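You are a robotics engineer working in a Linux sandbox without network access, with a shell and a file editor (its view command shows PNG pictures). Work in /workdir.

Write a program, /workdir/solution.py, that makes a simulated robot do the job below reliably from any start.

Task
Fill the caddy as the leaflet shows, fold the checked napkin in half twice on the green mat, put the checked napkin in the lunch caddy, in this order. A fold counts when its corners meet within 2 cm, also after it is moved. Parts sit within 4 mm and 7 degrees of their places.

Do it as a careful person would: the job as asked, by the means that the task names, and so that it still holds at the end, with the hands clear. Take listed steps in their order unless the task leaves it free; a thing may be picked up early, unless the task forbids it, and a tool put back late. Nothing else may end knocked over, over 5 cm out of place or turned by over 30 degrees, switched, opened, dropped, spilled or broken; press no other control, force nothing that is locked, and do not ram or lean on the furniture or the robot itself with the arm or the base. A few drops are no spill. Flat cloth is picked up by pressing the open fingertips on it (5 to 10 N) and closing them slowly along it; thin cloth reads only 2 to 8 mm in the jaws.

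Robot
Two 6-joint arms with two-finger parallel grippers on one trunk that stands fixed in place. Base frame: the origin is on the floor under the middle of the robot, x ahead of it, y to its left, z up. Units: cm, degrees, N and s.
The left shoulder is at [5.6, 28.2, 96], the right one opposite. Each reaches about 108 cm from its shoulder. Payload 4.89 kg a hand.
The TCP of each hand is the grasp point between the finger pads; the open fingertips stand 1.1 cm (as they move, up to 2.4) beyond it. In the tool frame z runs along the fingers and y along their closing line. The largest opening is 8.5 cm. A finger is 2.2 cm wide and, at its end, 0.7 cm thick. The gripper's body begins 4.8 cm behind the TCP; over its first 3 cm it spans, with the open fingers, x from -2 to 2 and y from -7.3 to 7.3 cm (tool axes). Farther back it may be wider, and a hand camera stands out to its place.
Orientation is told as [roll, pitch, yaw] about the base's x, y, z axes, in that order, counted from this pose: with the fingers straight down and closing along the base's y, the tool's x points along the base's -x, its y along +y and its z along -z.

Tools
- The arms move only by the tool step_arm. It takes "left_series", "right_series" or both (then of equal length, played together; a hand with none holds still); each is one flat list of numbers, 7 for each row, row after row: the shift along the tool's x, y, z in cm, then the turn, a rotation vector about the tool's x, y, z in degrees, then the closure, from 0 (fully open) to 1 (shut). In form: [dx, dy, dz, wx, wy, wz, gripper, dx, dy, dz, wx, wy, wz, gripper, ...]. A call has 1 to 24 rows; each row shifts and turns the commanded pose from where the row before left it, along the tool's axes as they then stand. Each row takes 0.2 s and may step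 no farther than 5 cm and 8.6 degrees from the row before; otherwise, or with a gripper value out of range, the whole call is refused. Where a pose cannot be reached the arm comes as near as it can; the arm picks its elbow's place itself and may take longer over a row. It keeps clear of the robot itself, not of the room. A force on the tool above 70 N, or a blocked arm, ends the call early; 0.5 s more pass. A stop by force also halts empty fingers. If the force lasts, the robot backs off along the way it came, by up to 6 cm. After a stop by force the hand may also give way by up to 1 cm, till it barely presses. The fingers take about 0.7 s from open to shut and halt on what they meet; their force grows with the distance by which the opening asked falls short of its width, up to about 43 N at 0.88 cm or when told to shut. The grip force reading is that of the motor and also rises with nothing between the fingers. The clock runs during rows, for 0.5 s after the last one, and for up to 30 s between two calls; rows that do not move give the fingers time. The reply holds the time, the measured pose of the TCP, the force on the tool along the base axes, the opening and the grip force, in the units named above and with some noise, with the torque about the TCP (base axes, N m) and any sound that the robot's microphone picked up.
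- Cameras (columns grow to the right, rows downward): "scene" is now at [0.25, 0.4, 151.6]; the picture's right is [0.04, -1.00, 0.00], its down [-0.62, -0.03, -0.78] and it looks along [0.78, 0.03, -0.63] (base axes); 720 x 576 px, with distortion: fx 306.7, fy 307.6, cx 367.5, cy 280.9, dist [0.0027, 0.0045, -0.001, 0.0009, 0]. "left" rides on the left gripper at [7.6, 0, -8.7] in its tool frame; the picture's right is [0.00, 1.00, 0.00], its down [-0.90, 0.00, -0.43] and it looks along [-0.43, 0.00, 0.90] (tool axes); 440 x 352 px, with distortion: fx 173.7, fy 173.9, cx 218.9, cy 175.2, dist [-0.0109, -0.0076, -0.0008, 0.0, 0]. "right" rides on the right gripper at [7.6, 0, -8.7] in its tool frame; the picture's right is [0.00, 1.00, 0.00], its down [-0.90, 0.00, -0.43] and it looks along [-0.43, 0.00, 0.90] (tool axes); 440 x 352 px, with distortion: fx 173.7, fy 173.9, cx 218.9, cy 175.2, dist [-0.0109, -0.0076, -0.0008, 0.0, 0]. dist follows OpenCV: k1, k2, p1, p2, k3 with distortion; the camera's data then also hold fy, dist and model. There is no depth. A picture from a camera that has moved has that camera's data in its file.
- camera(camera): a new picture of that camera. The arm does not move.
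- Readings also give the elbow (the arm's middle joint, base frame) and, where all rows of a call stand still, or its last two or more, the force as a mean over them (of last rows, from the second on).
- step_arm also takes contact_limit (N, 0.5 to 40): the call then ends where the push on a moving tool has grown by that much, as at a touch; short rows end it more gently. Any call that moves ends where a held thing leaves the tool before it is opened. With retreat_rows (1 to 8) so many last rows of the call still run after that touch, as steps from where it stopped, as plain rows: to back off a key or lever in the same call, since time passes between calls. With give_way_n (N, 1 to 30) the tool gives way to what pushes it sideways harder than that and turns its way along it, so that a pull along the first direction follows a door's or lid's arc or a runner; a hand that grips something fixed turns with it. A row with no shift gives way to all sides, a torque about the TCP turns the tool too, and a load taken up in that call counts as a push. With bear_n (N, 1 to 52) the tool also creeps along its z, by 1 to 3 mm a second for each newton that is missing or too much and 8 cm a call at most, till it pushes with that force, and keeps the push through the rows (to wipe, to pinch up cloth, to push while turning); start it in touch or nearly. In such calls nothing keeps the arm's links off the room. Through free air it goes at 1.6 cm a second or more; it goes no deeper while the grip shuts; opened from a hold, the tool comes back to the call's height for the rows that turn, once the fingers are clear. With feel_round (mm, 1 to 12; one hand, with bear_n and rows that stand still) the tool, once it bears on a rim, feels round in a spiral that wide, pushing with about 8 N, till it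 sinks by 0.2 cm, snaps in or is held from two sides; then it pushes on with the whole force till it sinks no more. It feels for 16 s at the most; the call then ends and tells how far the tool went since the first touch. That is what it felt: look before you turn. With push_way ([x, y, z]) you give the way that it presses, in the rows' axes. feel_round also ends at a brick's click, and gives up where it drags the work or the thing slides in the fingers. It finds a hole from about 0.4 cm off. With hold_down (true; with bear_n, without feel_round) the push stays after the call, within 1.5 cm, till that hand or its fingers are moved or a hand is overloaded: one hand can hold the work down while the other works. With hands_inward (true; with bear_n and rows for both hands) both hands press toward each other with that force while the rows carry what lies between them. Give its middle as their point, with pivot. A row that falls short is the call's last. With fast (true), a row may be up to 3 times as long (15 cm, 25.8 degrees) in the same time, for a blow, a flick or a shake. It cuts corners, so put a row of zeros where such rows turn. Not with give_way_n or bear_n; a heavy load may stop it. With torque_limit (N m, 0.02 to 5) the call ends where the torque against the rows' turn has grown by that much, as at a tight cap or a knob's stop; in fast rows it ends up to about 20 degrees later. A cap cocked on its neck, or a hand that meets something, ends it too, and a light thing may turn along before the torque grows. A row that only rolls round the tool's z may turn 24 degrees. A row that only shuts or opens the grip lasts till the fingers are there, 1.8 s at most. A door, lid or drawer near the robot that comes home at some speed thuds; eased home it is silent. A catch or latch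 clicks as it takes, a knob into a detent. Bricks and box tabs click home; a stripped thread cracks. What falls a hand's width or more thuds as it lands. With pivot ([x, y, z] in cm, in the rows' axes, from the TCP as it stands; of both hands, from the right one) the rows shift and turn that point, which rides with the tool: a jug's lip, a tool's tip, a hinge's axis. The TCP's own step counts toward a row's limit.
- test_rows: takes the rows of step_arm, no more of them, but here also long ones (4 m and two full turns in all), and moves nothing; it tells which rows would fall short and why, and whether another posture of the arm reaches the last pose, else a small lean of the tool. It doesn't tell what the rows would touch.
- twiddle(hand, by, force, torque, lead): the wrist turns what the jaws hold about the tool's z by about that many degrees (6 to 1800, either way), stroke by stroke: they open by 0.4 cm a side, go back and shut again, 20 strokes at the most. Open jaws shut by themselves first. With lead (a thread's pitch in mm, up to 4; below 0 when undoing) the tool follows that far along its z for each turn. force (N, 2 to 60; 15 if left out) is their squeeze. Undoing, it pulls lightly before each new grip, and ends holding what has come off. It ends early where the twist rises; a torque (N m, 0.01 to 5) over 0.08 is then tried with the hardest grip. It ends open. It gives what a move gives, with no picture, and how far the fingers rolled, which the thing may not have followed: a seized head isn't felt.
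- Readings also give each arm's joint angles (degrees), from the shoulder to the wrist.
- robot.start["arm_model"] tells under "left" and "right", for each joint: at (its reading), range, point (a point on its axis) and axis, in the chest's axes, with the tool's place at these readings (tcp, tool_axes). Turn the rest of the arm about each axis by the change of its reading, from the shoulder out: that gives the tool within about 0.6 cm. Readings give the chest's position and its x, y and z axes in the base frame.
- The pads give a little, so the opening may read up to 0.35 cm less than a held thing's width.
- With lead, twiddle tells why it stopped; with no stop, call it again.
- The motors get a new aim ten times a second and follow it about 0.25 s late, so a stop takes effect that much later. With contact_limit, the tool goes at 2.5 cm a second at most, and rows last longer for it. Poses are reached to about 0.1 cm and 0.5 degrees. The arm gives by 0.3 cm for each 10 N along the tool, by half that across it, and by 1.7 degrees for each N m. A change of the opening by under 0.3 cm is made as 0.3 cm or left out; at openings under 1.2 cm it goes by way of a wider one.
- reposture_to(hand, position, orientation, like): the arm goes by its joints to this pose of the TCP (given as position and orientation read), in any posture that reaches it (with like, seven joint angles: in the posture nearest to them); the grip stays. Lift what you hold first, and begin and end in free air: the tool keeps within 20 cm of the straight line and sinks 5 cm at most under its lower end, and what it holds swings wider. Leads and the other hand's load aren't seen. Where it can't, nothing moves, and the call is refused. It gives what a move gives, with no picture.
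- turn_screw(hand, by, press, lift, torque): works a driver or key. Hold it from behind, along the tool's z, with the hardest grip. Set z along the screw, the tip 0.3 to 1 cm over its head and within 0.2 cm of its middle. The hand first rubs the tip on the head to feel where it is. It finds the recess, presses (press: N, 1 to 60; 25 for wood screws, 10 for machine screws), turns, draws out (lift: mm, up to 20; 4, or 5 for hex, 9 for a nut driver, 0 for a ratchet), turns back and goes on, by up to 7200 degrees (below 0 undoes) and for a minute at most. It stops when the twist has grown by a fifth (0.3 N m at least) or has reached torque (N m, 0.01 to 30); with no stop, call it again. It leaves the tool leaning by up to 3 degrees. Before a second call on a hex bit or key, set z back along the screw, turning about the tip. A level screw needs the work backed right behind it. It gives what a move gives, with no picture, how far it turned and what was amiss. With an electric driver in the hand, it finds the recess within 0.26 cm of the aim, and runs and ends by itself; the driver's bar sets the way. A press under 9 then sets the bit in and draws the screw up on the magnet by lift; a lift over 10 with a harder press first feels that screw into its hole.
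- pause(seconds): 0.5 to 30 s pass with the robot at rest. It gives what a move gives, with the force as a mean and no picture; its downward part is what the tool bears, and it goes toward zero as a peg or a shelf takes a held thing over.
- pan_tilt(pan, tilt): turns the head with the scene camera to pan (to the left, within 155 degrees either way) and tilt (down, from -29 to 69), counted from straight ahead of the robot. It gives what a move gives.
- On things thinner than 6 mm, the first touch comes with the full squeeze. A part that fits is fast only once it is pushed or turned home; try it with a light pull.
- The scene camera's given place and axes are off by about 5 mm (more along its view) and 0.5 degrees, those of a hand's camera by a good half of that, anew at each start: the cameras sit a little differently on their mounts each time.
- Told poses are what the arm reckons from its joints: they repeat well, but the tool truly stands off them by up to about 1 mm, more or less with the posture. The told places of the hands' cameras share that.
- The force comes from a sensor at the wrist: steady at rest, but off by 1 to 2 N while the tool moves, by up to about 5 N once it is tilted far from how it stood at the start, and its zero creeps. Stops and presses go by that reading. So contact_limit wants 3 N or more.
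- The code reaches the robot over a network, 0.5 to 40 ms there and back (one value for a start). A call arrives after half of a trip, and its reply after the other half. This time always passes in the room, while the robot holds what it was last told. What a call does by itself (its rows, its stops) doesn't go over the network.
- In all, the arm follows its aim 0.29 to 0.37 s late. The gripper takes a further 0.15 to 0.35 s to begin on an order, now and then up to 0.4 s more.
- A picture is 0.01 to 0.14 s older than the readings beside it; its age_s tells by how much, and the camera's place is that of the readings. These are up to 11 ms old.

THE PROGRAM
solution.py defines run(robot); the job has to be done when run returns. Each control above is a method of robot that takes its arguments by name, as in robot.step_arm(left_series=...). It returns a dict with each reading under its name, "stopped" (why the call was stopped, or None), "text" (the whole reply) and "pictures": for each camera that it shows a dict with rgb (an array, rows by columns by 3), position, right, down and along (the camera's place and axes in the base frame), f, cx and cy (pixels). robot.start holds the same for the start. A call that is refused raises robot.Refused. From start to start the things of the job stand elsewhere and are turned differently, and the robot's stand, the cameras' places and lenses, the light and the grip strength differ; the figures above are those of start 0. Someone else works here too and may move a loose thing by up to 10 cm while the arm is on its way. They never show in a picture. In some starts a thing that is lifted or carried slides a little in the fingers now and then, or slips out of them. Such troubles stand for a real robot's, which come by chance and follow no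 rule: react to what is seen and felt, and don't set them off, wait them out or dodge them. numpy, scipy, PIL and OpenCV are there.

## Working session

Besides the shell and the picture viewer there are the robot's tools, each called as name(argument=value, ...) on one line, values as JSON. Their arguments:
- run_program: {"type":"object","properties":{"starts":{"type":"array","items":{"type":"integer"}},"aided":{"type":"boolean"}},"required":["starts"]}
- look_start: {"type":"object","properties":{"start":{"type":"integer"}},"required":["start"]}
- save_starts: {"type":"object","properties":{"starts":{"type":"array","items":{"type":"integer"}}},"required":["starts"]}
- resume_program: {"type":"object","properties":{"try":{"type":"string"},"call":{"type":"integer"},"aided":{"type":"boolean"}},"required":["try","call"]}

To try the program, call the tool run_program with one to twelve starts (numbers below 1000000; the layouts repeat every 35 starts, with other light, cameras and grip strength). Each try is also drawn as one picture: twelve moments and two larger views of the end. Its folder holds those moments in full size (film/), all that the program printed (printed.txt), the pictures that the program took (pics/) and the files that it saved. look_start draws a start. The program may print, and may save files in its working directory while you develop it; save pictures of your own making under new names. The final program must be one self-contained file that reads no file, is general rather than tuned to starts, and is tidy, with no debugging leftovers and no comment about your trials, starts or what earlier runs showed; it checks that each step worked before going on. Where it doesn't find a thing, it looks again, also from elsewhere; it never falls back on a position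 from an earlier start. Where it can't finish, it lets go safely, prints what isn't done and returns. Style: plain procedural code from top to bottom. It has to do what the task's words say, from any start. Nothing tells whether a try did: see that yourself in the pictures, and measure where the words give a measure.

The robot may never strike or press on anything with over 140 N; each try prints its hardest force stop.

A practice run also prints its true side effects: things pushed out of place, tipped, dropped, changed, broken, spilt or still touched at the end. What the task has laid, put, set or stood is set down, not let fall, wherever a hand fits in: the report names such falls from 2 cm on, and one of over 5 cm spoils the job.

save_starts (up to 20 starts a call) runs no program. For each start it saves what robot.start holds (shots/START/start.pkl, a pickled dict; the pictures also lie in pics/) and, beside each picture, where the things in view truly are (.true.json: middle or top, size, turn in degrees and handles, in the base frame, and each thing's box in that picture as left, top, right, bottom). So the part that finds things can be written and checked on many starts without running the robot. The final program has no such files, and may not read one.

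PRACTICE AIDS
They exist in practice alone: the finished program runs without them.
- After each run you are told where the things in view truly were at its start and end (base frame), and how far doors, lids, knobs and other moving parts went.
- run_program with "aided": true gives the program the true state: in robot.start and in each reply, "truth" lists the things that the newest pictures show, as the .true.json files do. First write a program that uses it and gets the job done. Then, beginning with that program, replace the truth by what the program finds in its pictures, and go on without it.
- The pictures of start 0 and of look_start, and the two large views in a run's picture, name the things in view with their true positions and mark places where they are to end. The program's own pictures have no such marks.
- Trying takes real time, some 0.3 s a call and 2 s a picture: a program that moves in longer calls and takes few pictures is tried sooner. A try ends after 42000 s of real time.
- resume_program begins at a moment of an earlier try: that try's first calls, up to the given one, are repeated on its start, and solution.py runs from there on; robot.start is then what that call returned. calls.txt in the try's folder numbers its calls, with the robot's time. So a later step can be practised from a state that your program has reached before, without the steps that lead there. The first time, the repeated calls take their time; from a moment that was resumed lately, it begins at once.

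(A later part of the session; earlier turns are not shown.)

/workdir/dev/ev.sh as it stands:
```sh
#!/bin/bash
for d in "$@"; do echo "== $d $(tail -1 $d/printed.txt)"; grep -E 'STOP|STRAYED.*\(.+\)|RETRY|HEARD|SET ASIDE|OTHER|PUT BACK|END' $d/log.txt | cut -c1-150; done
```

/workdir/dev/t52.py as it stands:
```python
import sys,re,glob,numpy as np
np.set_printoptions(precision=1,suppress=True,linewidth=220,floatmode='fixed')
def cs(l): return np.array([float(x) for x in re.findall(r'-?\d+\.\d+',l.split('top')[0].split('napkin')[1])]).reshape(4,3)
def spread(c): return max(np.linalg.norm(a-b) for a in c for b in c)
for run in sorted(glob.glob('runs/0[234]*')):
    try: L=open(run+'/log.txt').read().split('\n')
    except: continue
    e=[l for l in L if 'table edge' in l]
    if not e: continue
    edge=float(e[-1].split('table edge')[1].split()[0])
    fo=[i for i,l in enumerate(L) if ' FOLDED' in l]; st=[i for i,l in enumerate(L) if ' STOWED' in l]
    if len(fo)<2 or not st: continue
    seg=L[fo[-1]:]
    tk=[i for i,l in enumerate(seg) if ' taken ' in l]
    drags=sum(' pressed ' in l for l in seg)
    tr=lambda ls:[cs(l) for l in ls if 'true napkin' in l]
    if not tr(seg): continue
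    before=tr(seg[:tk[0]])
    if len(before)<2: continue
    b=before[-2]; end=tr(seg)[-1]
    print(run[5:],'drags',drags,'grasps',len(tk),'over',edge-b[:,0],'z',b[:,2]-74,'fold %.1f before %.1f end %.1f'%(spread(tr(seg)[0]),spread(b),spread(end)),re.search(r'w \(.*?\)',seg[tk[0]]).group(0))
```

run_program(starts=[618,619,620,621,622,623,624,625,626,627,628,629], aided=true)

```text
start 618: the program ran to its end; ended at 582 s after 322 calls; force stops 0; side effects: none; picture: runs/045_start618/film.png
truly, at the start (base frame, cm): salt shaker middle [67.0, 3.5, 77.3], turned -105.0 degrees; pepper shaker middle [90.9, 2.7, 77.3], turned -90.0 degrees; dill shaker middle [79.6, 11.7, 77.3], turned -95.0 degrees; match safe middle [67.8, -39.1, 77.8], turned -127.0 degrees; oil bottle middle [78.7, -32.7, 78.8], turned -103.0 degrees; enamel cup middle [69.6, 13.2, 76.5], turned -93.0 degrees; enamel cup middle [76.1, 4.1, 76.5], turned -96.0 degrees; enamel cup middle [71.6, -31.2, 76.5], turned -81.0 degrees; enamel cup middle [79.2, -39.5, 76.5], turned -91.0 degrees; checked napkin middle [92.0, 28.9, 74.0], its own corners [[77.0, 43.8, 74.2], [77.0, 14.0, 74.0], [107.0, 13.9, 74.0], [107.0, 44.0, 74.0]], 100% lying open; green mat top [102.5, -1.5, 74.0], turned -90.0 degrees; lunch caddy top [74.2, -13.0, 74.6], turned -90.0 degrees; lunch caddy middle [80.5, -13.0, 76.0], turned -90.0 degrees
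truly, at the end (base frame, cm): salt shaker middle [88.5, -4.8, 77.9], turned -104.0 degrees; pepper shaker middle [88.4, -10.3, 77.9], turned -74.0 degrees; dill shaker middle [88.5, -15.6, 77.9], turned -95.0 degrees; match safe middle [88.4, -21.1, 78.4], turned -127.0 degrees; oil bottle middle [94.5, -20.4, 79.4], turned -101.0 degrees; enamel cup middle [94.6, -5.6, 77.1], turned -94.0 degrees; enamel cup middle [94.6, -13.0, 77.1], turned -137.0 degrees; enamel cup middle [94.6, -13.0, 81.2], turned 104.0 degrees; enamel cup middle [94.5, -5.6, 81.2], turned -141.0 degrees; checked napkin middle [73.5, -12.5, 75.0], its own corners [[67.0, -6.0, 74.7], [66.9, -5.6, 74.7], [66.8, -5.2, 75.5], [67.0, -5.7, 74.6]], 25% lying open; green mat top [102.5, -1.5, 74.0], turned -90.0 degrees; lunch caddy top [74.2, -13.0, 74.6], turned -90.0 degrees; lunch caddy middle [80.5, -13.0, 76.0], turned -90.0 degrees; nylon washer middle [94.0, 52.0, 76.9], turned 180.0 degrees; wing nut middle [94.0, 47.0, 76.9], turned -10.0 degrees; axle spacer middle [94.0, 57.0, 76.7], turned 180.0 degrees
Done.

start 619: the program ran to its end; ended at 623 s after 349 calls; force stops 0; side effects: none; picture: runs/045_start619/film.png
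truly, at the start (base frame, cm): salt shaker middle [74.7, 0.2, 77.3], turned -90.0 degrees; pepper shaker middle [93.6, -1.2, 77.3], turned -89.0 degrees; dill shaker middle [82.0, 5.9, 77.3], turned -95.0 degrees; match safe middle [76.0, -45.0, 77.8], turned -90.0 degrees; oil bottle middle [89.0, -36.6, 78.8], turned -61.0 degrees; enamel cup middle [74.3, 10.4, 76.5], turned -73.0 degrees; enamel cup middle [83.1, -0.7, 76.5], turned -103.0 degrees; enamel cup middle [74.6, -38.0, 76.5], turned -90.0 degrees; enamel cup middle [82.7, -43.5, 76.5], turned -90.0 degrees; checked napkin middle [97.0, 23.9, 74.0], its own corners [[82.0, 38.8, 74.2], [82.0, 9.0, 74.0], [112.0, 8.9, 74.0], [112.0, 39.0, 74.0]], 100% lying open; green mat top [107.5, -6.5, 74.0], turned -90.0 degrees; lunch caddy top [79.2, -18.0, 74.6], turned -90.0 degrees; lunch caddy middle [85.5, -18.0, 76.0], turned -90.0 degrees
truly, at the end (base frame, cm): salt shaker middle [93.5, -9.9, 77.9], turned -90.0 degrees; pepper shaker middle [93.4, -15.3, 77.9], turned -63.0 degrees; dill shaker middle [93.5, -20.6, 77.9], turned -95.0 degrees; match safe middle [93.5, -26.2, 78.4], turned -91.0 degrees; oil bottle middle [99.6, -25.4, 79.4], turned -61.0 degrees; enamel cup middle [99.4, -10.6, 77.1], turned -69.0 degrees; enamel cup middle [99.5, -18.1, 81.2], turned -99.0 degrees; enamel cup middle [99.5, -10.7, 81.2], turned -45.0 degrees; enamel cup middle [99.5, -18.1, 77.1], turned -91.0 degrees; checked napkin middle [78.1, -17.3, 75.1], its own corners [[71.6, -10.9, 74.7], [71.5, -10.5, 75.0], [71.5, -9.8, 75.2], [71.7, -10.6, 74.6]], 26% lying open; green mat top [107.5, -6.5, 74.0], turned -90.0 degrees; lunch caddy top [79.2, -18.0, 74.6], turned -90.0 degrees; lunch caddy middle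 [85.5, -18.0, 76.0], turned -90.0 degrees; nylon washer middle [99.0, 47.0, 76.9], turned 180.0 degrees; wing nut middle [99.0, 42.0, 76.9], turned -10.0 degrees; axle spacer middle [99.0, 52.0, 76.7], turned 180.0 degrees
Done.

start 620: the program ran to its end; ended at 548 s after 311 calls; force stops 0; side effects: none; picture: runs/045_start620/film.png
truly, at the start (base frame, cm): salt shaker middle [68.5, 3.6, 77.3], turned -71.0 degrees; pepper shaker middle [85.5, 3.0, 77.3], turned -87.0 degrees; dill shaker middle [79.4, 11.0, 77.3], turned -104.0 degrees; match safe middle [67.4, -38.4, 77.8], turned -122.0 degrees; oil bottle middle [78.5, -32.4, 78.8], turned -100.0 degrees; enamel cup middle [69.4, 11.9, 76.5], turned -101.0 degrees; enamel cup middle [78.0, 4.0, 76.5], turned -97.0 degrees; enamel cup middle [70.1, -30.4, 76.5], turned -79.0 degrees; enamel cup middle [79.9, -39.3, 76.5], turned -92.0 degrees; checked napkin middle [92.0, 28.9, 74.0], its own corners [[77.0, 43.8, 74.2], [77.0, 14.0, 74.0], [107.0, 13.9, 74.0], [107.0, 44.0, 74.0]], 100% lying open; green mat top [102.5, -1.5, 74.0], turned -90.0 degrees; lunch caddy top [74.2, -13.0, 74.6], turned -90.0 degrees; lunch caddy middle [80.5, -13.0, 76.0], turned -90.0 degrees
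truly, at the end (base frame, cm): salt shaker middle [88.5, -4.8, 77.9], turned -70.0 degrees; pepper shaker middle [88.4, -10.2, 77.9], turned -123.0 degrees; dill shaker middle [88.5, -15.7, 77.9], turned -104.0 degrees; match safe middle [88.5, -21.0, 78.4], turned -122.0 degrees; oil bottle middle [94.5, -20.4, 79.4], turned -100.0 degrees; enamel cup middle [94.5, -5.6, 77.1], turned -66.0 degrees; enamel cup middle [94.5, -13.0, 77.1], turned -133.0 degrees; enamel cup middle [94.5, -5.7, 81.2], turned -135.0 degrees; enamel cup middle [94.5, -13.0, 81.2], turned -112.0 degrees; checked napkin middle [73.4, -12.5, 75.0], its own corners [[66.4, -5.8, 74.6], [67.5, -6.0, 74.8], [67.6, -5.2, 74.7], [66.6, -5.3, 74.6]], 26% lying open; green mat top [102.5, -1.5, 74.0], turned -90.0 degrees; lunch caddy top [74.2, -13.0, 74.6], turned -90.0 degrees; lunch caddy middle [80.5, -13.0, 76.0], turned -90.0 degrees; nylon washer middle [94.0, 52.0, 76.9], turned 180.0 degrees; wing nut middle [94.0, 47.0, 76.9], turned -10.0 degrees; axle spacer middle [94.0, 57.0, 76.7], turned 180.0 degrees
Done.

start 621: the program ran to its end; ended at 591 s after 327 calls; force stops 0; side effects: none; picture: runs/045_start621/film.png
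truly, at the start (base frame, cm): salt shaker middle [66.9, 6.5, 77.3], turned -105.0 degrees; pepper shaker middle [90.9, 2.9, 77.3], turned -80.0 degrees; dill shaker middle [76.4, 9.5, 77.3], turned -83.0 degrees; match safe middle [71.0, -40.0, 77.8], turned -90.0 degrees; oil bottle middle [81.7, -30.2, 78.8], turned -102.0 degrees; enamel cup middle [67.9, 15.4, 76.5], turned -57.0 degrees; enamel cup middle [77.7, 3.3, 76.5], turned -90.0 degrees; enamel cup middle [71.1, -32.7, 76.5], turned -77.0 degrees; enamel cup middle [80.6, -37.8, 76.5], turned -114.0 degrees; checked napkin middle [92.0, 28.9, 74.0], its own corners [[77.0, 43.8, 74.2], [77.0, 14.0, 74.0], [107.0, 13.9, 74.0], [107.0, 44.0, 74.0]], 100% lying open; green mat top [102.5, -1.5, 74.0], turned -90.0 degrees; lunch caddy top [74.2, -13.0, 74.6], turned -90.0 degrees; lunch caddy middle [80.5, -13.0, 76.0], turned -90.0 degrees
truly, at the end (base frame, cm): salt shaker middle [88.5, -4.9, 77.9], turned -106.0 degrees; pepper shaker middle [88.4, -10.4, 77.9], turned -36.0 degrees; dill shaker middle [88.5, -15.6, 77.9], turned -82.0 degrees; match safe middle [88.4, -21.1, 78.4], turned -94.0 degrees; oil bottle middle [94.5, -20.4, 79.4], turned -100.0 degrees; enamel cup middle [94.5, -5.6, 77.1], turned -81.0 degrees; enamel cup middle [94.5, -13.0, 81.2], turned -116.0 degrees; enamel cup middle [94.5, -5.6, 81.2], turned -23.0 degrees; enamel cup middle [94.5, -13.1, 77.1], turned -161.0 degrees; checked napkin middle [73.7, -12.6, 75.1], its own corners [[67.0, -6.3, 74.6], [67.1, -5.6, 74.7], [67.3, -4.9, 74.7], [67.3, -5.7, 74.6]], 25% lying open; green mat top [102.5, -1.5, 74.0], turned -90.0 degrees; lunch caddy top [74.2, -13.0, 74.6], turned -90.0 degrees; lunch caddy middle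 [80.5, -13.0, 76.0], turned -90.0 degrees; nylon washer middle [94.0, 52.0, 76.9], turned 180.0 degrees; wing nut middle [94.0, 47.0, 76.9], turned -10.0 degrees; axle spacer middle [94.0, 57.0, 76.7], turned 180.0 degrees
Done.

start 622: the program ran to its end; ended at 677 s after 363 calls; force stops 0; side effects: none; picture: runs/045_start622/film.png
truly, at the start (base frame, cm): salt shaker middle [70.4, 6.7, 77.3], turned -86.0 degrees; pepper shaker middle [89.4, 2.9, 77.3], turned -88.0 degrees; dill shaker middle [77.8, 10.6, 77.3], turned -85.0 degrees; match safe middle [69.0, -39.3, 77.8], turned -110.0 degrees; oil bottle middle [77.3, -29.5, 78.8], turned -96.0 degrees; enamel cup middle [71.1, 14.9, 76.5], turned -78.0 degrees; enamel cup middle [78.1, 3.4, 76.5], turned -90.0 degrees; enamel cup middle [66.9, -30.2, 76.5], turned -81.0 degrees; enamel cup middle [77.6, -39.8, 76.5], turned -101.0 degrees; checked napkin middle [92.0, 28.9, 74.0], its own corners [[77.0, 43.8, 74.2], [77.0, 14.0, 74.0], [107.0, 13.9, 74.0], [107.0, 44.0, 74.0]], 100% lying open; green mat top [102.5, -1.5, 74.0], turned -90.0 degrees; lunch caddy top [74.2, -13.0, 74.6], turned -90.0 degrees; lunch caddy middle [80.5, -13.0, 76.0], turned -90.0 degrees
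truly, at the end (base frame, cm): salt shaker middle [88.5, -4.8, 77.9], turned -86.0 degrees; pepper shaker middle [88.5, -10.3, 77.9], turned -144.0 degrees; dill shaker middle [88.5, -15.6, 77.9], turned -85.0 degrees; match safe middle [88.5, -21.1, 78.4], turned -111.0 degrees; oil bottle middle [94.4, -20.3, 79.4], turned -117.0 degrees; enamel cup middle [94.5, -13.0, 77.1], turned -37.0 degrees; enamel cup middle [94.5, -5.6, 81.2], turned -165.0 degrees; enamel cup middle [94.5, -13.0, 81.2], turned -57.0 degrees; enamel cup middle [94.5, -5.6, 77.1], turned -106.0 degrees; checked napkin middle [73.8, -12.6, 74.9], its own corners [[67.3, -6.3, 74.7], [67.3, -5.8, 74.8], [67.5, -4.8, 74.8], [67.4, -5.8, 74.6]], 25% lying open; green mat top [102.5, -1.5, 74.0], turned -90.0 degrees; lunch caddy top [74.2, -13.0, 74.6], turned -90.0 degrees; lunch caddy middle [80.5, -13.0, 76.0], turned -90.0 degrees; nylon washer middle [94.0, 52.0, 76.9], turned 180.0 degrees; wing nut middle [94.0, 47.0, 76.9], turned -10.0 degrees; axle spacer middle [94.0, 57.0, 76.7], turned 180.0 degrees
Done.

start 623: the program ran to its end; ended at 627 s after 355 calls; force stops 0; side effects: none; picture: runs/045_start623/film.png
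truly, at the start (base frame, cm): salt shaker middle [68.3, -0.3, 77.3], turned -82.0 degrees; pepper shaker middle [86.6, -1.8, 77.3], turned -89.0 degrees; dill shaker middle [80.1, 6.2, 77.3], turned -74.0 degrees; match safe middle [70.9, -44.3, 77.8], turned -77.0 degrees; oil bottle middle [82.0, -34.1, 78.8], turned -117.0 degrees; enamel cup middle [68.6, 9.0, 76.5], turned -72.0 degrees; enamel cup middle [80.1, -1.4, 76.5], turned -84.0 degrees; enamel cup middle [70.7, -35.1, 76.5], turned -99.0 degrees; enamel cup middle [83.3, -42.1, 76.5], turned -124.0 degrees; checked napkin middle [92.0, 23.9, 74.0], its own corners [[77.0, 38.8, 74.2], [77.0, 9.0, 74.0], [107.0, 8.9, 74.0], [107.0, 39.0, 74.0]], 100% lying open; green mat top [102.5, -6.5, 74.0], turned -90.0 degrees; lunch caddy top [74.2, -18.0, 74.6], turned -90.0 degrees; lunch caddy middle [80.5, -18.0, 76.0], turned -90.0 degrees; wing nut middle [94.0, 42.0, 76.9], turned -10.0 degrees
truly, at the end (base frame, cm): salt shaker middle [88.5, -9.9, 77.9], turned -82.0 degrees; pepper shaker middle [88.5, -15.2, 77.9], turned -114.0 degrees; dill shaker middle [88.4, -20.7, 77.9], turned -75.0 degrees; match safe middle [88.5, -26.1, 78.4], turned -77.0 degrees; oil bottle middle [94.5, -25.6, 79.4], turned 3.0 degrees; enamel cup middle [94.5, -10.7, 77.1], turned -52.0 degrees; enamel cup middle [94.5, -18.0, 81.2], turned -79.0 degrees; enamel cup middle [94.5, -10.6, 81.2], turned -141.0 degrees; enamel cup middle [94.5, -18.0, 77.1], turned -158.0 degrees; checked napkin middle [73.5, -17.6, 75.0], its own corners [[66.7, -11.1, 74.6], [67.7, -10.8, 74.9], [67.6, -10.7, 75.4], [66.9, -10.3, 74.6]], 25% lying open; green mat top [102.5, -6.5, 74.0], turned -90.0 degrees; lunch caddy top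 [74.2, -18.0, 74.6], turned -90.0 degrees; lunch caddy middle [80.5, -18.0, 76.0], turned -90.0 degrees; nylon washer middle [94.0, 47.0, 76.9], turned 180.0 degrees; wing nut middle [94.0, 42.0, 76.9], turned -10.0 degrees; axle spacer middle [94.0, 52.0, 76.7], turned 180.0 degrees
Done.

start 624: the program ran to its end; ended at 581 s after 330 calls; force stops 0; side effects: none; picture: runs/045_start624/film.png
truly, at the start (base frame, cm): salt shaker middle [68.7, 3.3, 77.3], turned -84.0 degrees; pepper shaker middle [90.3, 4.9, 77.3], turned -98.0 degrees; dill shaker middle [82.2, 11.3, 77.3], turned -81.0 degrees; match safe middle [71.0, -39.5, 77.8], turned -79.0 degrees; oil bottle middle [77.6, -28.2, 78.8], turned -84.0 degrees; enamel cup middle [71.1, 11.5, 76.5], turned -86.0 degrees; enamel cup middle [77.7, 4.1, 76.5], turned -96.0 degrees; enamel cup middle [69.3, -29.2, 76.5], turned -81.0 degrees; enamel cup middle [79.6, -35.8, 76.5], turned -75.0 degrees; checked napkin middle [92.0, 28.9, 74.0], its own corners [[77.0, 43.8, 74.2], [77.0, 14.0, 74.0], [107.0, 13.9, 74.0], [107.0, 44.0, 74.0]], 100% lying open; green mat top [102.5, -1.5, 74.0], turned -90.0 degrees; lunch caddy top [74.2, -13.0, 74.6], turned -90.0 degrees; lunch caddy middle [80.5, -13.0, 76.0], turned -90.0 degrees
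truly, at the end (base frame, cm): salt shaker middle [88.6, -4.9, 77.9], turned -84.0 degrees; pepper shaker middle [88.5, -10.3, 77.9], turned -98.0 degrees; dill shaker middle [88.6, -15.7, 77.9], turned -81.0 degrees; match safe middle [88.5, -21.1, 78.4], turned -80.0 degrees; oil bottle middle [94.5, -20.4, 79.4], turned -134.0 degrees; enamel cup middle [94.5, -5.7, 77.1], turned -112.0 degrees; enamel cup middle [94.6, -13.0, 77.1], turned -133.0 degrees; enamel cup middle [94.6, -13.1, 81.2], turned -106.0 degrees; enamel cup middle [94.5, -5.6, 81.2], turned -119.0 degrees; checked napkin middle [73.8, -12.5, 74.9], its own corners [[67.6, -5.6, 74.6], [67.3, -5.5, 74.7], [67.0, -4.9, 74.9], [67.7, -5.3, 74.6]], 26% lying open; green mat top [102.5, -1.5, 74.0], turned -90.0 degrees; lunch caddy top [74.2, -13.0, 74.6], turned -90.0 degrees; lunch caddy middle [80.5, -13.0, 76.0], turned -90.0 degrees; nylon washer middle [94.0, 52.0, 76.9], turned 180.0 degrees; wing nut middle [94.0, 47.0, 76.9], turned -10.0 degrees; axle spacer middle [94.0, 57.0, 76.7], turned 180.0 degrees
Done.

start 625: the program ran to its end; ended at 522 s after 299 calls; force stops 0; side effects: none; picture: runs/045_start625/film.png
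truly, at the start (base frame, cm): salt shaker middle [67.0, 4.0, 77.3], turned -99.0 degrees; pepper shaker middle [86.0, 3.8, 77.3], turned -122.0 degrees; dill shaker middle [79.2, 9.8, 77.3], turned -93.0 degrees; match safe middle [72.5, -37.0, 77.8], turned -68.0 degrees; oil bottle middle [80.3, -30.6, 78.8], turned -82.0 degrees; enamel cup middle [71.5, 11.4, 76.5], turned -95.0 degrees; enamel cup middle [78.3, 3.2, 76.5], turned -99.0 degrees; enamel cup middle [66.8, -29.5, 76.5], turned -89.0 degrees; enamel cup middle [79.2, -40.0, 76.5], turned -89.0 degrees; checked napkin middle [92.0, 29.0, 74.0], its own corners [[77.0, 43.9, 74.2], [77.0, 14.0, 74.0], [107.0, 14.0, 74.0], [107.0, 44.0, 74.0]], 100% lying open; green mat top [102.5, -1.5, 74.0], turned -90.0 degrees; lunch caddy top [74.2, -13.0, 74.6], turned -90.0 degrees; lunch caddy middle [80.5, -13.0, 76.0], turned -90.0 degrees
truly, at the end (base frame, cm): salt shaker middle [88.6, -4.8, 77.9], turned -99.0 degrees; pepper shaker middle [88.4, -10.3, 77.9], turned -117.0 degrees; dill shaker middle [88.5, -15.7, 77.9], turned -92.0 degrees; match safe middle [88.5, -21.0, 78.4], turned -69.0 degrees; oil bottle middle [94.5, -20.4, 79.4], turned -82.0 degrees; enamel cup middle [94.6, -5.6, 77.1], turned -100.0 degrees; enamel cup middle [94.5, -13.0, 81.2], turned -119.0 degrees; enamel cup middle [94.6, -5.6, 81.2], turned -154.0 degrees; enamel cup middle [94.5, -13.0, 77.1], turned -85.0 degrees; checked napkin middle [73.4, -12.6, 75.1], its own corners [[67.3, -6.8, 75.8], [67.4, -5.5, 75.6], [67.6, -4.8, 75.4], [66.9, -6.2, 75.7]], 24% lying open; green mat top [102.5, -1.5, 74.0], turned -90.0 degrees; lunch caddy top [74.2, -13.0, 74.6], turned -90.0 degrees; lunch caddy middle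 [80.5, -13.0, 76.0], turned -90.0 degrees; nylon washer middle [94.0, 52.0, 76.9], turned 180.0 degrees; wing nut middle [94.0, 47.0, 76.9], turned -10.0 degrees; axle spacer middle [94.0, 57.0, 76.7], turned -180.0 degrees
Done.

start 626: the program ran to its end; ended at 580 s after 325 calls; force stops 0; side effects: none; picture: runs/045_start626/film.png
truly, at the start (base frame, cm): salt shaker middle [77.9, 1.6, 77.3], turned -102.0 degrees; pepper shaker middle [94.8, 0.2, 77.3], turned -88.0 degrees; dill shaker middle [83.3, 6.2, 77.3], turned -87.0 degrees; match safe middle [74.0, -44.7, 77.8], turned -74.0 degrees; oil bottle middle [86.7, -35.5, 78.8], turned -82.0 degrees; enamel cup middle [72.8, 9.9, 76.5], turned -89.0 degrees; enamel cup middle [86.4, -1.0, 76.5], turned -103.0 degrees; enamel cup middle [79.1, -35.6, 76.5], turned -109.0 degrees; enamel cup middle [88.1, -43.6, 76.5], turned -82.0 degrees; checked napkin middle [97.0, 23.9, 74.0], its own corners [[82.0, 38.8, 74.2], [82.0, 9.0, 74.0], [112.0, 8.9, 74.0], [112.0, 39.0, 74.0]], 100% lying open; green mat top [107.5, -6.5, 74.0], turned -90.0 degrees; lunch caddy top [79.2, -18.0, 74.6], turned -90.0 degrees; wing nut middle [99.0, 42.0, 76.9], turned -10.0 degrees; nylon washer middle [99.0, 47.0, 76.9], turned 180.0 degrees
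truly, at the end (base frame, cm): salt shaker middle [93.5, -10.0, 77.9], turned -102.0 degrees; pepper shaker middle [93.4, -15.4, 77.9], turned -89.0 degrees; dill shaker middle [93.5, -20.6, 77.9], turned -87.0 degrees; match safe middle [93.5, -26.1, 78.4], turned -74.0 degrees; oil bottle middle [99.5, -25.5, 79.4], turned -81.0 degrees; enamel cup middle [99.5, -10.7, 77.1], turned -89.0 degrees; enamel cup middle [99.5, -18.0, 81.2], turned -98.0 degrees; enamel cup middle [99.5, -18.1, 77.1], turned -104.0 degrees; enamel cup middle [99.6, -10.6, 81.2], turned -116.0 degrees; checked napkin middle [78.4, -16.9, 74.9], its own corners [[72.5, -10.5, 74.7], [72.0, -9.8, 74.7], [71.9, -9.6, 74.9], [72.2, -10.2, 74.6]], 26% lying open; green mat top [107.5, -6.5, 74.0], turned -90.0 degrees; lunch caddy top [79.2, -18.0, 74.6], turned -90.0 degrees; lunch caddy middle [85.5, -18.0, 76.0], turned -90.0 degrees; nylon washer middle [99.0, 47.0, 76.9], turned 180.0 degrees; wing nut middle [99.0, 42.0, 76.9], turned -10.0 degrees; axle spacer middle [99.0, 52.0, 76.7], turned 180.0 degrees
Done.

start 627: the program ran to its end; ended at 593 s after 339 calls; force stops 0; side effects: none; picture: runs/045_start627/film.png
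truly, at the start (base frame, cm): salt shaker middle [76.6, -2.7, 77.3], turned -110.0 degrees; pepper shaker middle [95.1, -1.2, 77.3], turned -91.0 degrees; dill shaker middle [83.7, 4.9, 77.3], turned -86.0 degrees; match safe middle [75.5, -44.4, 77.8], turned -71.0 degrees; oil bottle middle [85.3, -35.4, 78.8], turned -119.0 degrees; enamel cup middle [76.1, 7.8, 76.5], turned -76.0 degrees; enamel cup middle [85.9, -1.3, 76.5], turned -94.0 degrees; enamel cup middle [77.2, -34.8, 76.5], turned -73.0 degrees; enamel cup middle [87.3, -42.8, 76.5], turned -83.0 degrees; checked napkin middle [97.0, 23.9, 74.0], its own corners [[82.0, 38.8, 74.2], [82.0, 9.0, 74.0], [112.0, 8.9, 74.0], [112.0, 39.0, 74.0]], 100% lying open; green mat top [107.5, -6.5, 74.0], turned -90.0 degrees; lunch caddy top [79.2, -18.0, 74.6], turned -90.0 degrees; lunch caddy middle [85.5, -18.0, 76.0], turned -90.0 degrees
truly, at the end (base frame, cm): salt shaker middle [93.5, -9.9, 77.9], turned -172.0 degrees; pepper shaker middle [93.5, -15.3, 77.9], turned -91.0 degrees; dill shaker middle [93.6, -20.7, 77.9], turned -86.0 degrees; match safe middle [93.5, -26.0, 78.4], turned -71.0 degrees; oil bottle middle [99.5, -25.4, 79.4], turned -118.0 degrees; enamel cup middle [99.4, -10.6, 77.1], turned -76.0 degrees; enamel cup middle [99.5, -18.0, 81.2], turned -114.0 degrees; enamel cup middle [99.5, -10.7, 81.2], turned -7.0 degrees; enamel cup middle [99.5, -18.0, 77.1], turned -124.0 degrees; checked napkin middle [78.5, -17.5, 74.9], its own corners [[72.2, -10.9, 74.6], [72.2, -10.3, 74.7], [72.2, -9.7, 74.8], [72.4, -10.5, 74.6]], 26% lying open; green mat top [107.5, -6.5, 74.0], turned -90.0 degrees; lunch caddy top [79.2, -18.0, 74.6], turned -90.0 degrees; lunch caddy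 middle [85.5, -18.0, 76.0], turned -90.0 degrees; nylon washer middle [99.0, 47.0, 76.9], turned 180.0 degrees; wing nut middle [99.0, 42.0, 76.9], turned -10.0 degrees; axle spacer middle [99.0, 52.0, 76.7], turned 180.0 degrees
Done.

start 628: the program ran to its end; ended at 552 s after 312 calls; force stops 0; side effects: none; picture: runs/045_start628/film.png
truly, at the start (base frame, cm): salt shaker middle [69.7, 1.2, 77.3], turned -80.0 degrees; pepper shaker middle [87.8, -0.7, 77.3], turned -90.0 degrees; dill shaker middle [78.5, 5.7, 77.3], turned -90.0 degrees; match safe middle [68.9, -44.5, 77.8], turned -93.0 degrees; oil bottle middle [84.1, -35.8, 78.8], turned -80.0 degrees; enamel cup middle [69.8, 9.4, 76.5], turned -92.0 degrees; enamel cup middle [79.6, -1.1, 76.5], turned -102.0 degrees; enamel cup middle [72.1, -37.9, 76.5], turned -87.0 degrees; enamel cup middle [80.9, -43.1, 76.5], turned -80.0 degrees; checked napkin middle [92.0, 23.9, 74.0], its own corners [[77.0, 38.8, 74.2], [77.0, 9.0, 74.0], [107.0, 8.9, 74.0], [107.0, 39.0, 74.0]], 100% lying open; green mat top [102.5, -6.5, 74.0], turned -90.0 degrees; lunch caddy top [74.2, -18.0, 74.6], turned -90.0 degrees; lunch caddy middle [80.5, -18.0, 76.0], turned -90.0 degrees; wing nut middle [94.0, 42.0, 76.9], turned -10.0 degrees; nylon washer middle [94.0, 47.0, 76.9], turned 180.0 degrees; crank handle middle [99.0, 41.9, 77.5], turned 180.0 degrees
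truly, at the end (base frame, cm): salt shaker middle [88.4, -9.9, 77.9], turned -78.0 degrees; pepper shaker middle [88.5, -15.3, 77.9], turned -95.0 degrees; dill shaker middle [88.5, -20.7, 77.9], turned -90.0 degrees; match safe middle [88.4, -26.0, 78.4], turned -93.0 degrees; oil bottle middle [94.4, -25.5, 79.4], turned -82.0 degrees; enamel cup middle [94.5, -18.1, 77.1], turned -56.0 degrees; enamel cup middle [94.5, -18.0, 81.2], turned -127.0 degrees; enamel cup middle [94.6, -10.6, 81.2], turned -122.0 degrees; enamel cup middle [94.5, -10.5, 77.1], turned -95.0 degrees; checked napkin middle [73.8, -17.5, 74.9], its own corners [[67.6, -11.0, 74.7], [67.6, -10.5, 74.7], [67.8, -10.0, 75.4], [67.7, -10.8, 74.6]], 25% lying open; green mat top [102.5, -6.5, 74.0], turned -90.0 degrees; lunch caddy top [74.2, -18.0, 74.6], turned -90.0 degrees; lunch caddy middle [80.5, -18.0, 76.0], turned -90.0 degrees; nylon washer middle [94.0, 47.0, 76.9], turned 180.0 degrees; wing nut middle [94.0, 42.0, 76.9], turned -10.0 degrees; axle spacer middle [94.0, 52.0, 76.7], turned 180.0 degrees
Done.

start 629: the program ran to its end; ended at 529 s after 299 calls; force stops 0; side effects: none; picture: runs/045_start629/film.png
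truly, at the start (base frame, cm): salt shaker middle [70.5, 6.4, 77.3], turned -105.0 degrees; pepper shaker middle [88.6, 2.3, 77.3], turned -78.0 degrees; dill shaker middle [82.0, 11.1, 77.3], turned -93.0 degrees; match safe middle [71.8, -39.7, 77.8], turned -98.0 degrees; oil bottle middle [81.3, -32.2, 78.8], turned -116.0 degrees; enamel cup middle [68.8, 15.2, 76.5], turned -85.0 degrees; enamel cup middle [77.8, 4.2, 76.5], turned -95.0 degrees; enamel cup middle [69.7, -32.7, 76.5], turned -77.0 degrees; enamel cup middle [81.1, -39.9, 76.5], turned -91.0 degrees; checked napkin middle [92.0, 28.9, 74.0], its own corners [[77.0, 43.8, 74.2], [77.0, 14.0, 74.0], [107.0, 13.9, 74.0], [107.0, 44.0, 74.0]], 100% lying open; green mat top [102.5, -1.5, 74.0], turned -90.0 degrees; lunch caddy top [74.2, -13.0, 74.6], turned -90.0 degrees; lunch caddy middle [80.5, -13.0, 76.0], turned -90.0 degrees
truly, at the end (base frame, cm): salt shaker middle [88.5, -4.9, 77.9], turned -105.0 degrees; pepper shaker middle [88.5, -10.3, 77.9], turned -138.0 degrees; dill shaker middle [88.5, -15.6, 77.9], turned -93.0 degrees; match safe middle [88.5, -21.2, 78.4], turned -98.0 degrees; oil bottle middle [94.6, -20.4, 79.4], turned -116.0 degrees; enamel cup middle [94.5, -5.7, 77.1], turned -70.0 degrees; enamel cup middle [94.6, -13.1, 81.2], turned -160.0 degrees; enamel cup middle [94.5, -5.6, 81.2], turned -43.0 degrees; enamel cup middle [94.5, -13.0, 77.1], turned -120.0 degrees; checked napkin middle [74.0, -12.4, 74.9], its own corners [[67.5, -5.6, 74.6], [67.3, -5.4, 74.7], [67.7, -4.6, 75.1], [67.6, -5.5, 74.6]], 26% lying open; green mat top [102.5, -1.5, 74.0], turned -90.0 degrees; lunch caddy top [74.2, -13.0, 74.6], turned -90.0 degrees; lunch caddy middle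 [80.5, -13.0, 76.0], turned -90.0 degrees; nylon washer middle [94.0, 52.0, 76.9], turned 180.0 degrees; wing nut middle [94.0, 47.0, 76.9], turned -10.0 degrees; axle spacer middle [94.0, 57.0, 76.7], turned 180.0 degrees
Done.
```

```bash
cd /workdir; dev/ev.sh runs/045_* | grep -v "END\|row 3 (left" | cut -c1-110; python dev/t52.py | grep '^045'; python dev/t32.py runs/045_*
```

```text
== runs/045_start618 Done.
 41   72.5 STOP stopped in row 5 (right hand): the held thing left the tool; the commanded pose is now the mea
 42   72.5 RETRY cup
== runs/045_start619 Done.
 22   35.2 RETRY cup
 83  155.6 STOP stopped in row 6 (right hand): the held thing left the tool; the commanded pose is now the mea
 84  155.6 RETRY cup
145  270.3 STOP stopped in row 5 (right hand): the held thing left the tool; the commanded pose is now the mea
146  270.3 RETRY pepper
== runs/045_start620 Done.
 38   66.7 RETRY cup
== runs/045_start621 Done.
 39   71.6 STOP stopped in row 6 (right hand): the held thing left the tool; the commanded pose is now the mea
 40   71.6 RETRY cup
134  253.3 STOP stopped in row 5 (right hand): the held thing left the tool; the commanded pose is now the mea
135  253.3 RETRY pepper
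== runs/045_start622 Done.
 55  108.3 STOP stopped in row 6 (right hand): the held thing left the tool; the commanded pose is now the mea
 56  108.3 RETRY cup
100  195.3 RETRY cup
125  251.5 RETRY cup
== runs/045_start623 Done.
 90  159.8 STOP stopped in row 6 (right hand): the held thing left the tool; the commanded pose is now the mea
 91  159.8 RETRY oil
118  218.5 RETRY oil
130  241.4 STOP stopped in row 4 (right hand): the held thing left the tool; the commanded pose is now the mea
131  241.4 RETRY oil
== runs/045_start624 Done.
== runs/045_start625 Done.
== runs/045_start626 Done.
 22   34.5 RETRY cup
== runs/045_start627 Done.
 41   71.6 HEARD (heard: thud)
 41   74.4 STOP stopped in row 11 (right hand): the held thing left the tool; the commanded pose is now the me
 42   74.4 RETRY cup
== runs/045_start628 Done.
== runs/045_start629 Done.
045_start618 drags 1 grasps 1 over [2.1 2.2 2.3 1.7] z [-0.4 -0.2 -0.1 -0.3] fold 0.8 before 0.9 end 1.1 w (0.25 0.20)
045_start619 drags 2 grasps 1 over [1.9 2.1 2.0 1.7] z [-0.2  0.0  0.0 -0.2] fold 1.0 before 0.8 end 1.2 w (0.30 0.22)
045_start620 drags 1 grasps 1 over [2.3 1.9 1.8 2.3] z [-0.4  0.0  0.1 -0.5] fold 0.8 before 0.9 end 1.3 w (0.20 0.20)
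045_start621 drags 1 grasps 1 over [2.0 2.2 2.0 1.8] z [-0.3  0.0 -0.1 -0.3] fold 1.2 before 1.2 end 1.4 w (0.23 0.23)
045_start622 drags 1 grasps 1 over [1.8 1.9 1.9 1.7] z [-0.3 -0.1 -0.1 -0.3] fold 1.0 before 1.0 end 1.5 w (0.23 0.36)
045_start623 drags 1 grasps 1 over [2.3 1.7 1.9 2.1] z [-0.3  0.0  0.0 -0.3] fold 0.8 before 0.9 end 1.3 w (0.19 0.19)
045_start624 drags 2 grasps 1 over [1.9 2.7 2.7 1.8] z [-0.3 -0.5 -0.4 -0.3] fold 1.1 before 1.1 end 1.0 w (0.29 0.19)
045_start625 drags 1 grasps 1 over [1.7 1.3 1.1 1.5] z [ 0.2  0.1  0.0 -0.2] fold 2.1 before 2.0 end 2.1 w (0.33 0.20)
045_start626 drags 2 grasps 1 over [1.6 2.4 2.1 1.6] z [-0.3 -0.2  0.2 -0.3] fold 1.1 before 1.2 end 1.1 w (0.26 0.23)
045_start627 drags 2 grasps 1 over [1.9 2.1 2.1 1.6] z [-0.3 -0.2 -0.1 -0.2] fold 1.0 before 1.1 end 1.2 w (0.28 0.40)
045_start628 drags 1 grasps 1 over [1.7 2.1 2.0 1.4] z [-0.3  0.0  0.0 -0.3] fold 0.8 before 1.0 end 1.2 w (0.20 0.27)
045_start629 drags 1 grasps 1 over [1.6 2.0 1.6 1.5] z [-0.3 -0.1  0.5 -0.3] fold 1.1 before 1.2 end 1.1 w (0.25 0.28)
618 [-0.2 -0.1 -0.4  0.0] [ 0.1 -0.4  0.4 -0.4  0.3  0.4  0.0  0.4] [-0.1  0.4 -0.2  0.5  0.0 -0.3  0.1 -0.4  1.1]
619 [-0.1 -0.2 -0.4  0.3] [ 0.2 -0.4  0.4 -0.4  0.2  0.4  0.0  0.4] [-0.1  0.4 -0.2  0.8 -0.1 -0.3  0.0 -0.7  1.2]
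620 [-0.2 -0.5 -0.7  0.0] [-0.5  0.1 -0.6 -0.1  0.0  0.4  0.1  0.6] [ 1.1 -0.2  1.0  0.1 -0.2 -0.5 -0.1 -0.8  1.3]
621 [-0.4 -0.3 -0.5  0.1] [ 0.1 -0.7  0.2 -0.4  0.3  0.8  0.2  0.5] [ 0.1  0.7  0.0  0.8 -0.3 -0.6 -0.2 -0.7  1.4]
622 [-0.5 -0.4 -0.8  0.1] [ 0.1 -0.5  0.3 -0.4  0.1  0.6 -0.1  0.5] [ 0.0  0.5  0.1  1.0 -0.1 -0.5 -0.2 -1.0  1.5]
623 [-0.7 -0.3 -0.4  0.2] [-0.5 -0.1 -0.2  0.5  0.2  0.8 -0.1  0.2] [ 1.0  0.3  0.7 -0.4 -0.2 -0.8  0.1 -0.1  1.3]
624 [-0.2 -0.2 -0.3  0.1] [ 0.8 -0.4  0.9 -0.4  0.1  0.3  0.0  0.3] [-0.3  0.1 -0.7  0.4 -0.1 -0.3  0.3 -0.6  1.0]
625 [-0.6 -0.4 -0.6 -0.2] [-0.3 -1.6 -0.4 -0.9  0.1  1.1  0.2  0.4] [ 0.1  1.3  0.7  1.4  0.4 -0.6 -0.2 -0.7  2.1]
626 [-0.2 -0.5 -0.3  0.0] [ 0.8 -0.6  0.5 -0.4 -0.1  0.5  0.2  0.3] [-0.5  0.7 -0.3  0.6  0.3 -0.3  0.1 -0.2  1.1]
627 [-0.3 -0.2 -0.3  0.0] [ 0.1 -0.6  0.4 -0.4  0.3  0.6  0.0  0.4] [ 0.0  0.6 -0.2  0.8 -0.2 -0.4  0.0 -0.6  1.2]
628 [-0.1 -0.2 -0.4 -0.1] [ 0.4 -0.4  0.4 -0.4  0.2  0.4  0.2  0.4] [ 0.0  0.5  0.1  0.8 -0.1 -0.2 -0.2 -0.5  1.2]
629 [-0.1 -0.2 -0.7  0.1] [ 0.2 -0.1  0.0 -0.6  0.1  0.3  0.3  0.8] [-0.2  0.2  0.1  0.9 -0.1 -0.1 -0.4 -0.8  1.1]
1down mean [-2.50 -0.33 -2.59  0.10] sd [ 0.09  0.05  0.26  0.14]
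1fold mean [-0.30 -0.29 -0.48  0.05] sd [ 0.20  0.13  0.17  0.13]
2down mean [-2.23 -0.39 -2.12 -0.33  0.12  0.55  0.01  0.48] sd [ 0.40  0.42  0.43  0.26  0.11  0.20  0.03  0.16]
2fold mean [ 0.12 -0.47  0.19 -0.36  0.15  0.55  0.08  0.43] sd [ 0.40  0.41  0.40  0.31  0.12  0.23  0.13  0.15]
3taken mean [-0.04  0.55 -0.13  0.66 -0.17 -0.46 -0.08 -0.57  1.23] sd [ 0.31  0.40  0.31  0.35  0.10  0.22  0.13  0.18  0.34]
3stowed mean [ 0.09  0.46  0.09  0.64 -0.06 -0.41 -0.06 -0.59  1.30] sd [ 0.46  0.35  0.47  0.44  0.20  0.19  0.18  0.25  0.27]
```

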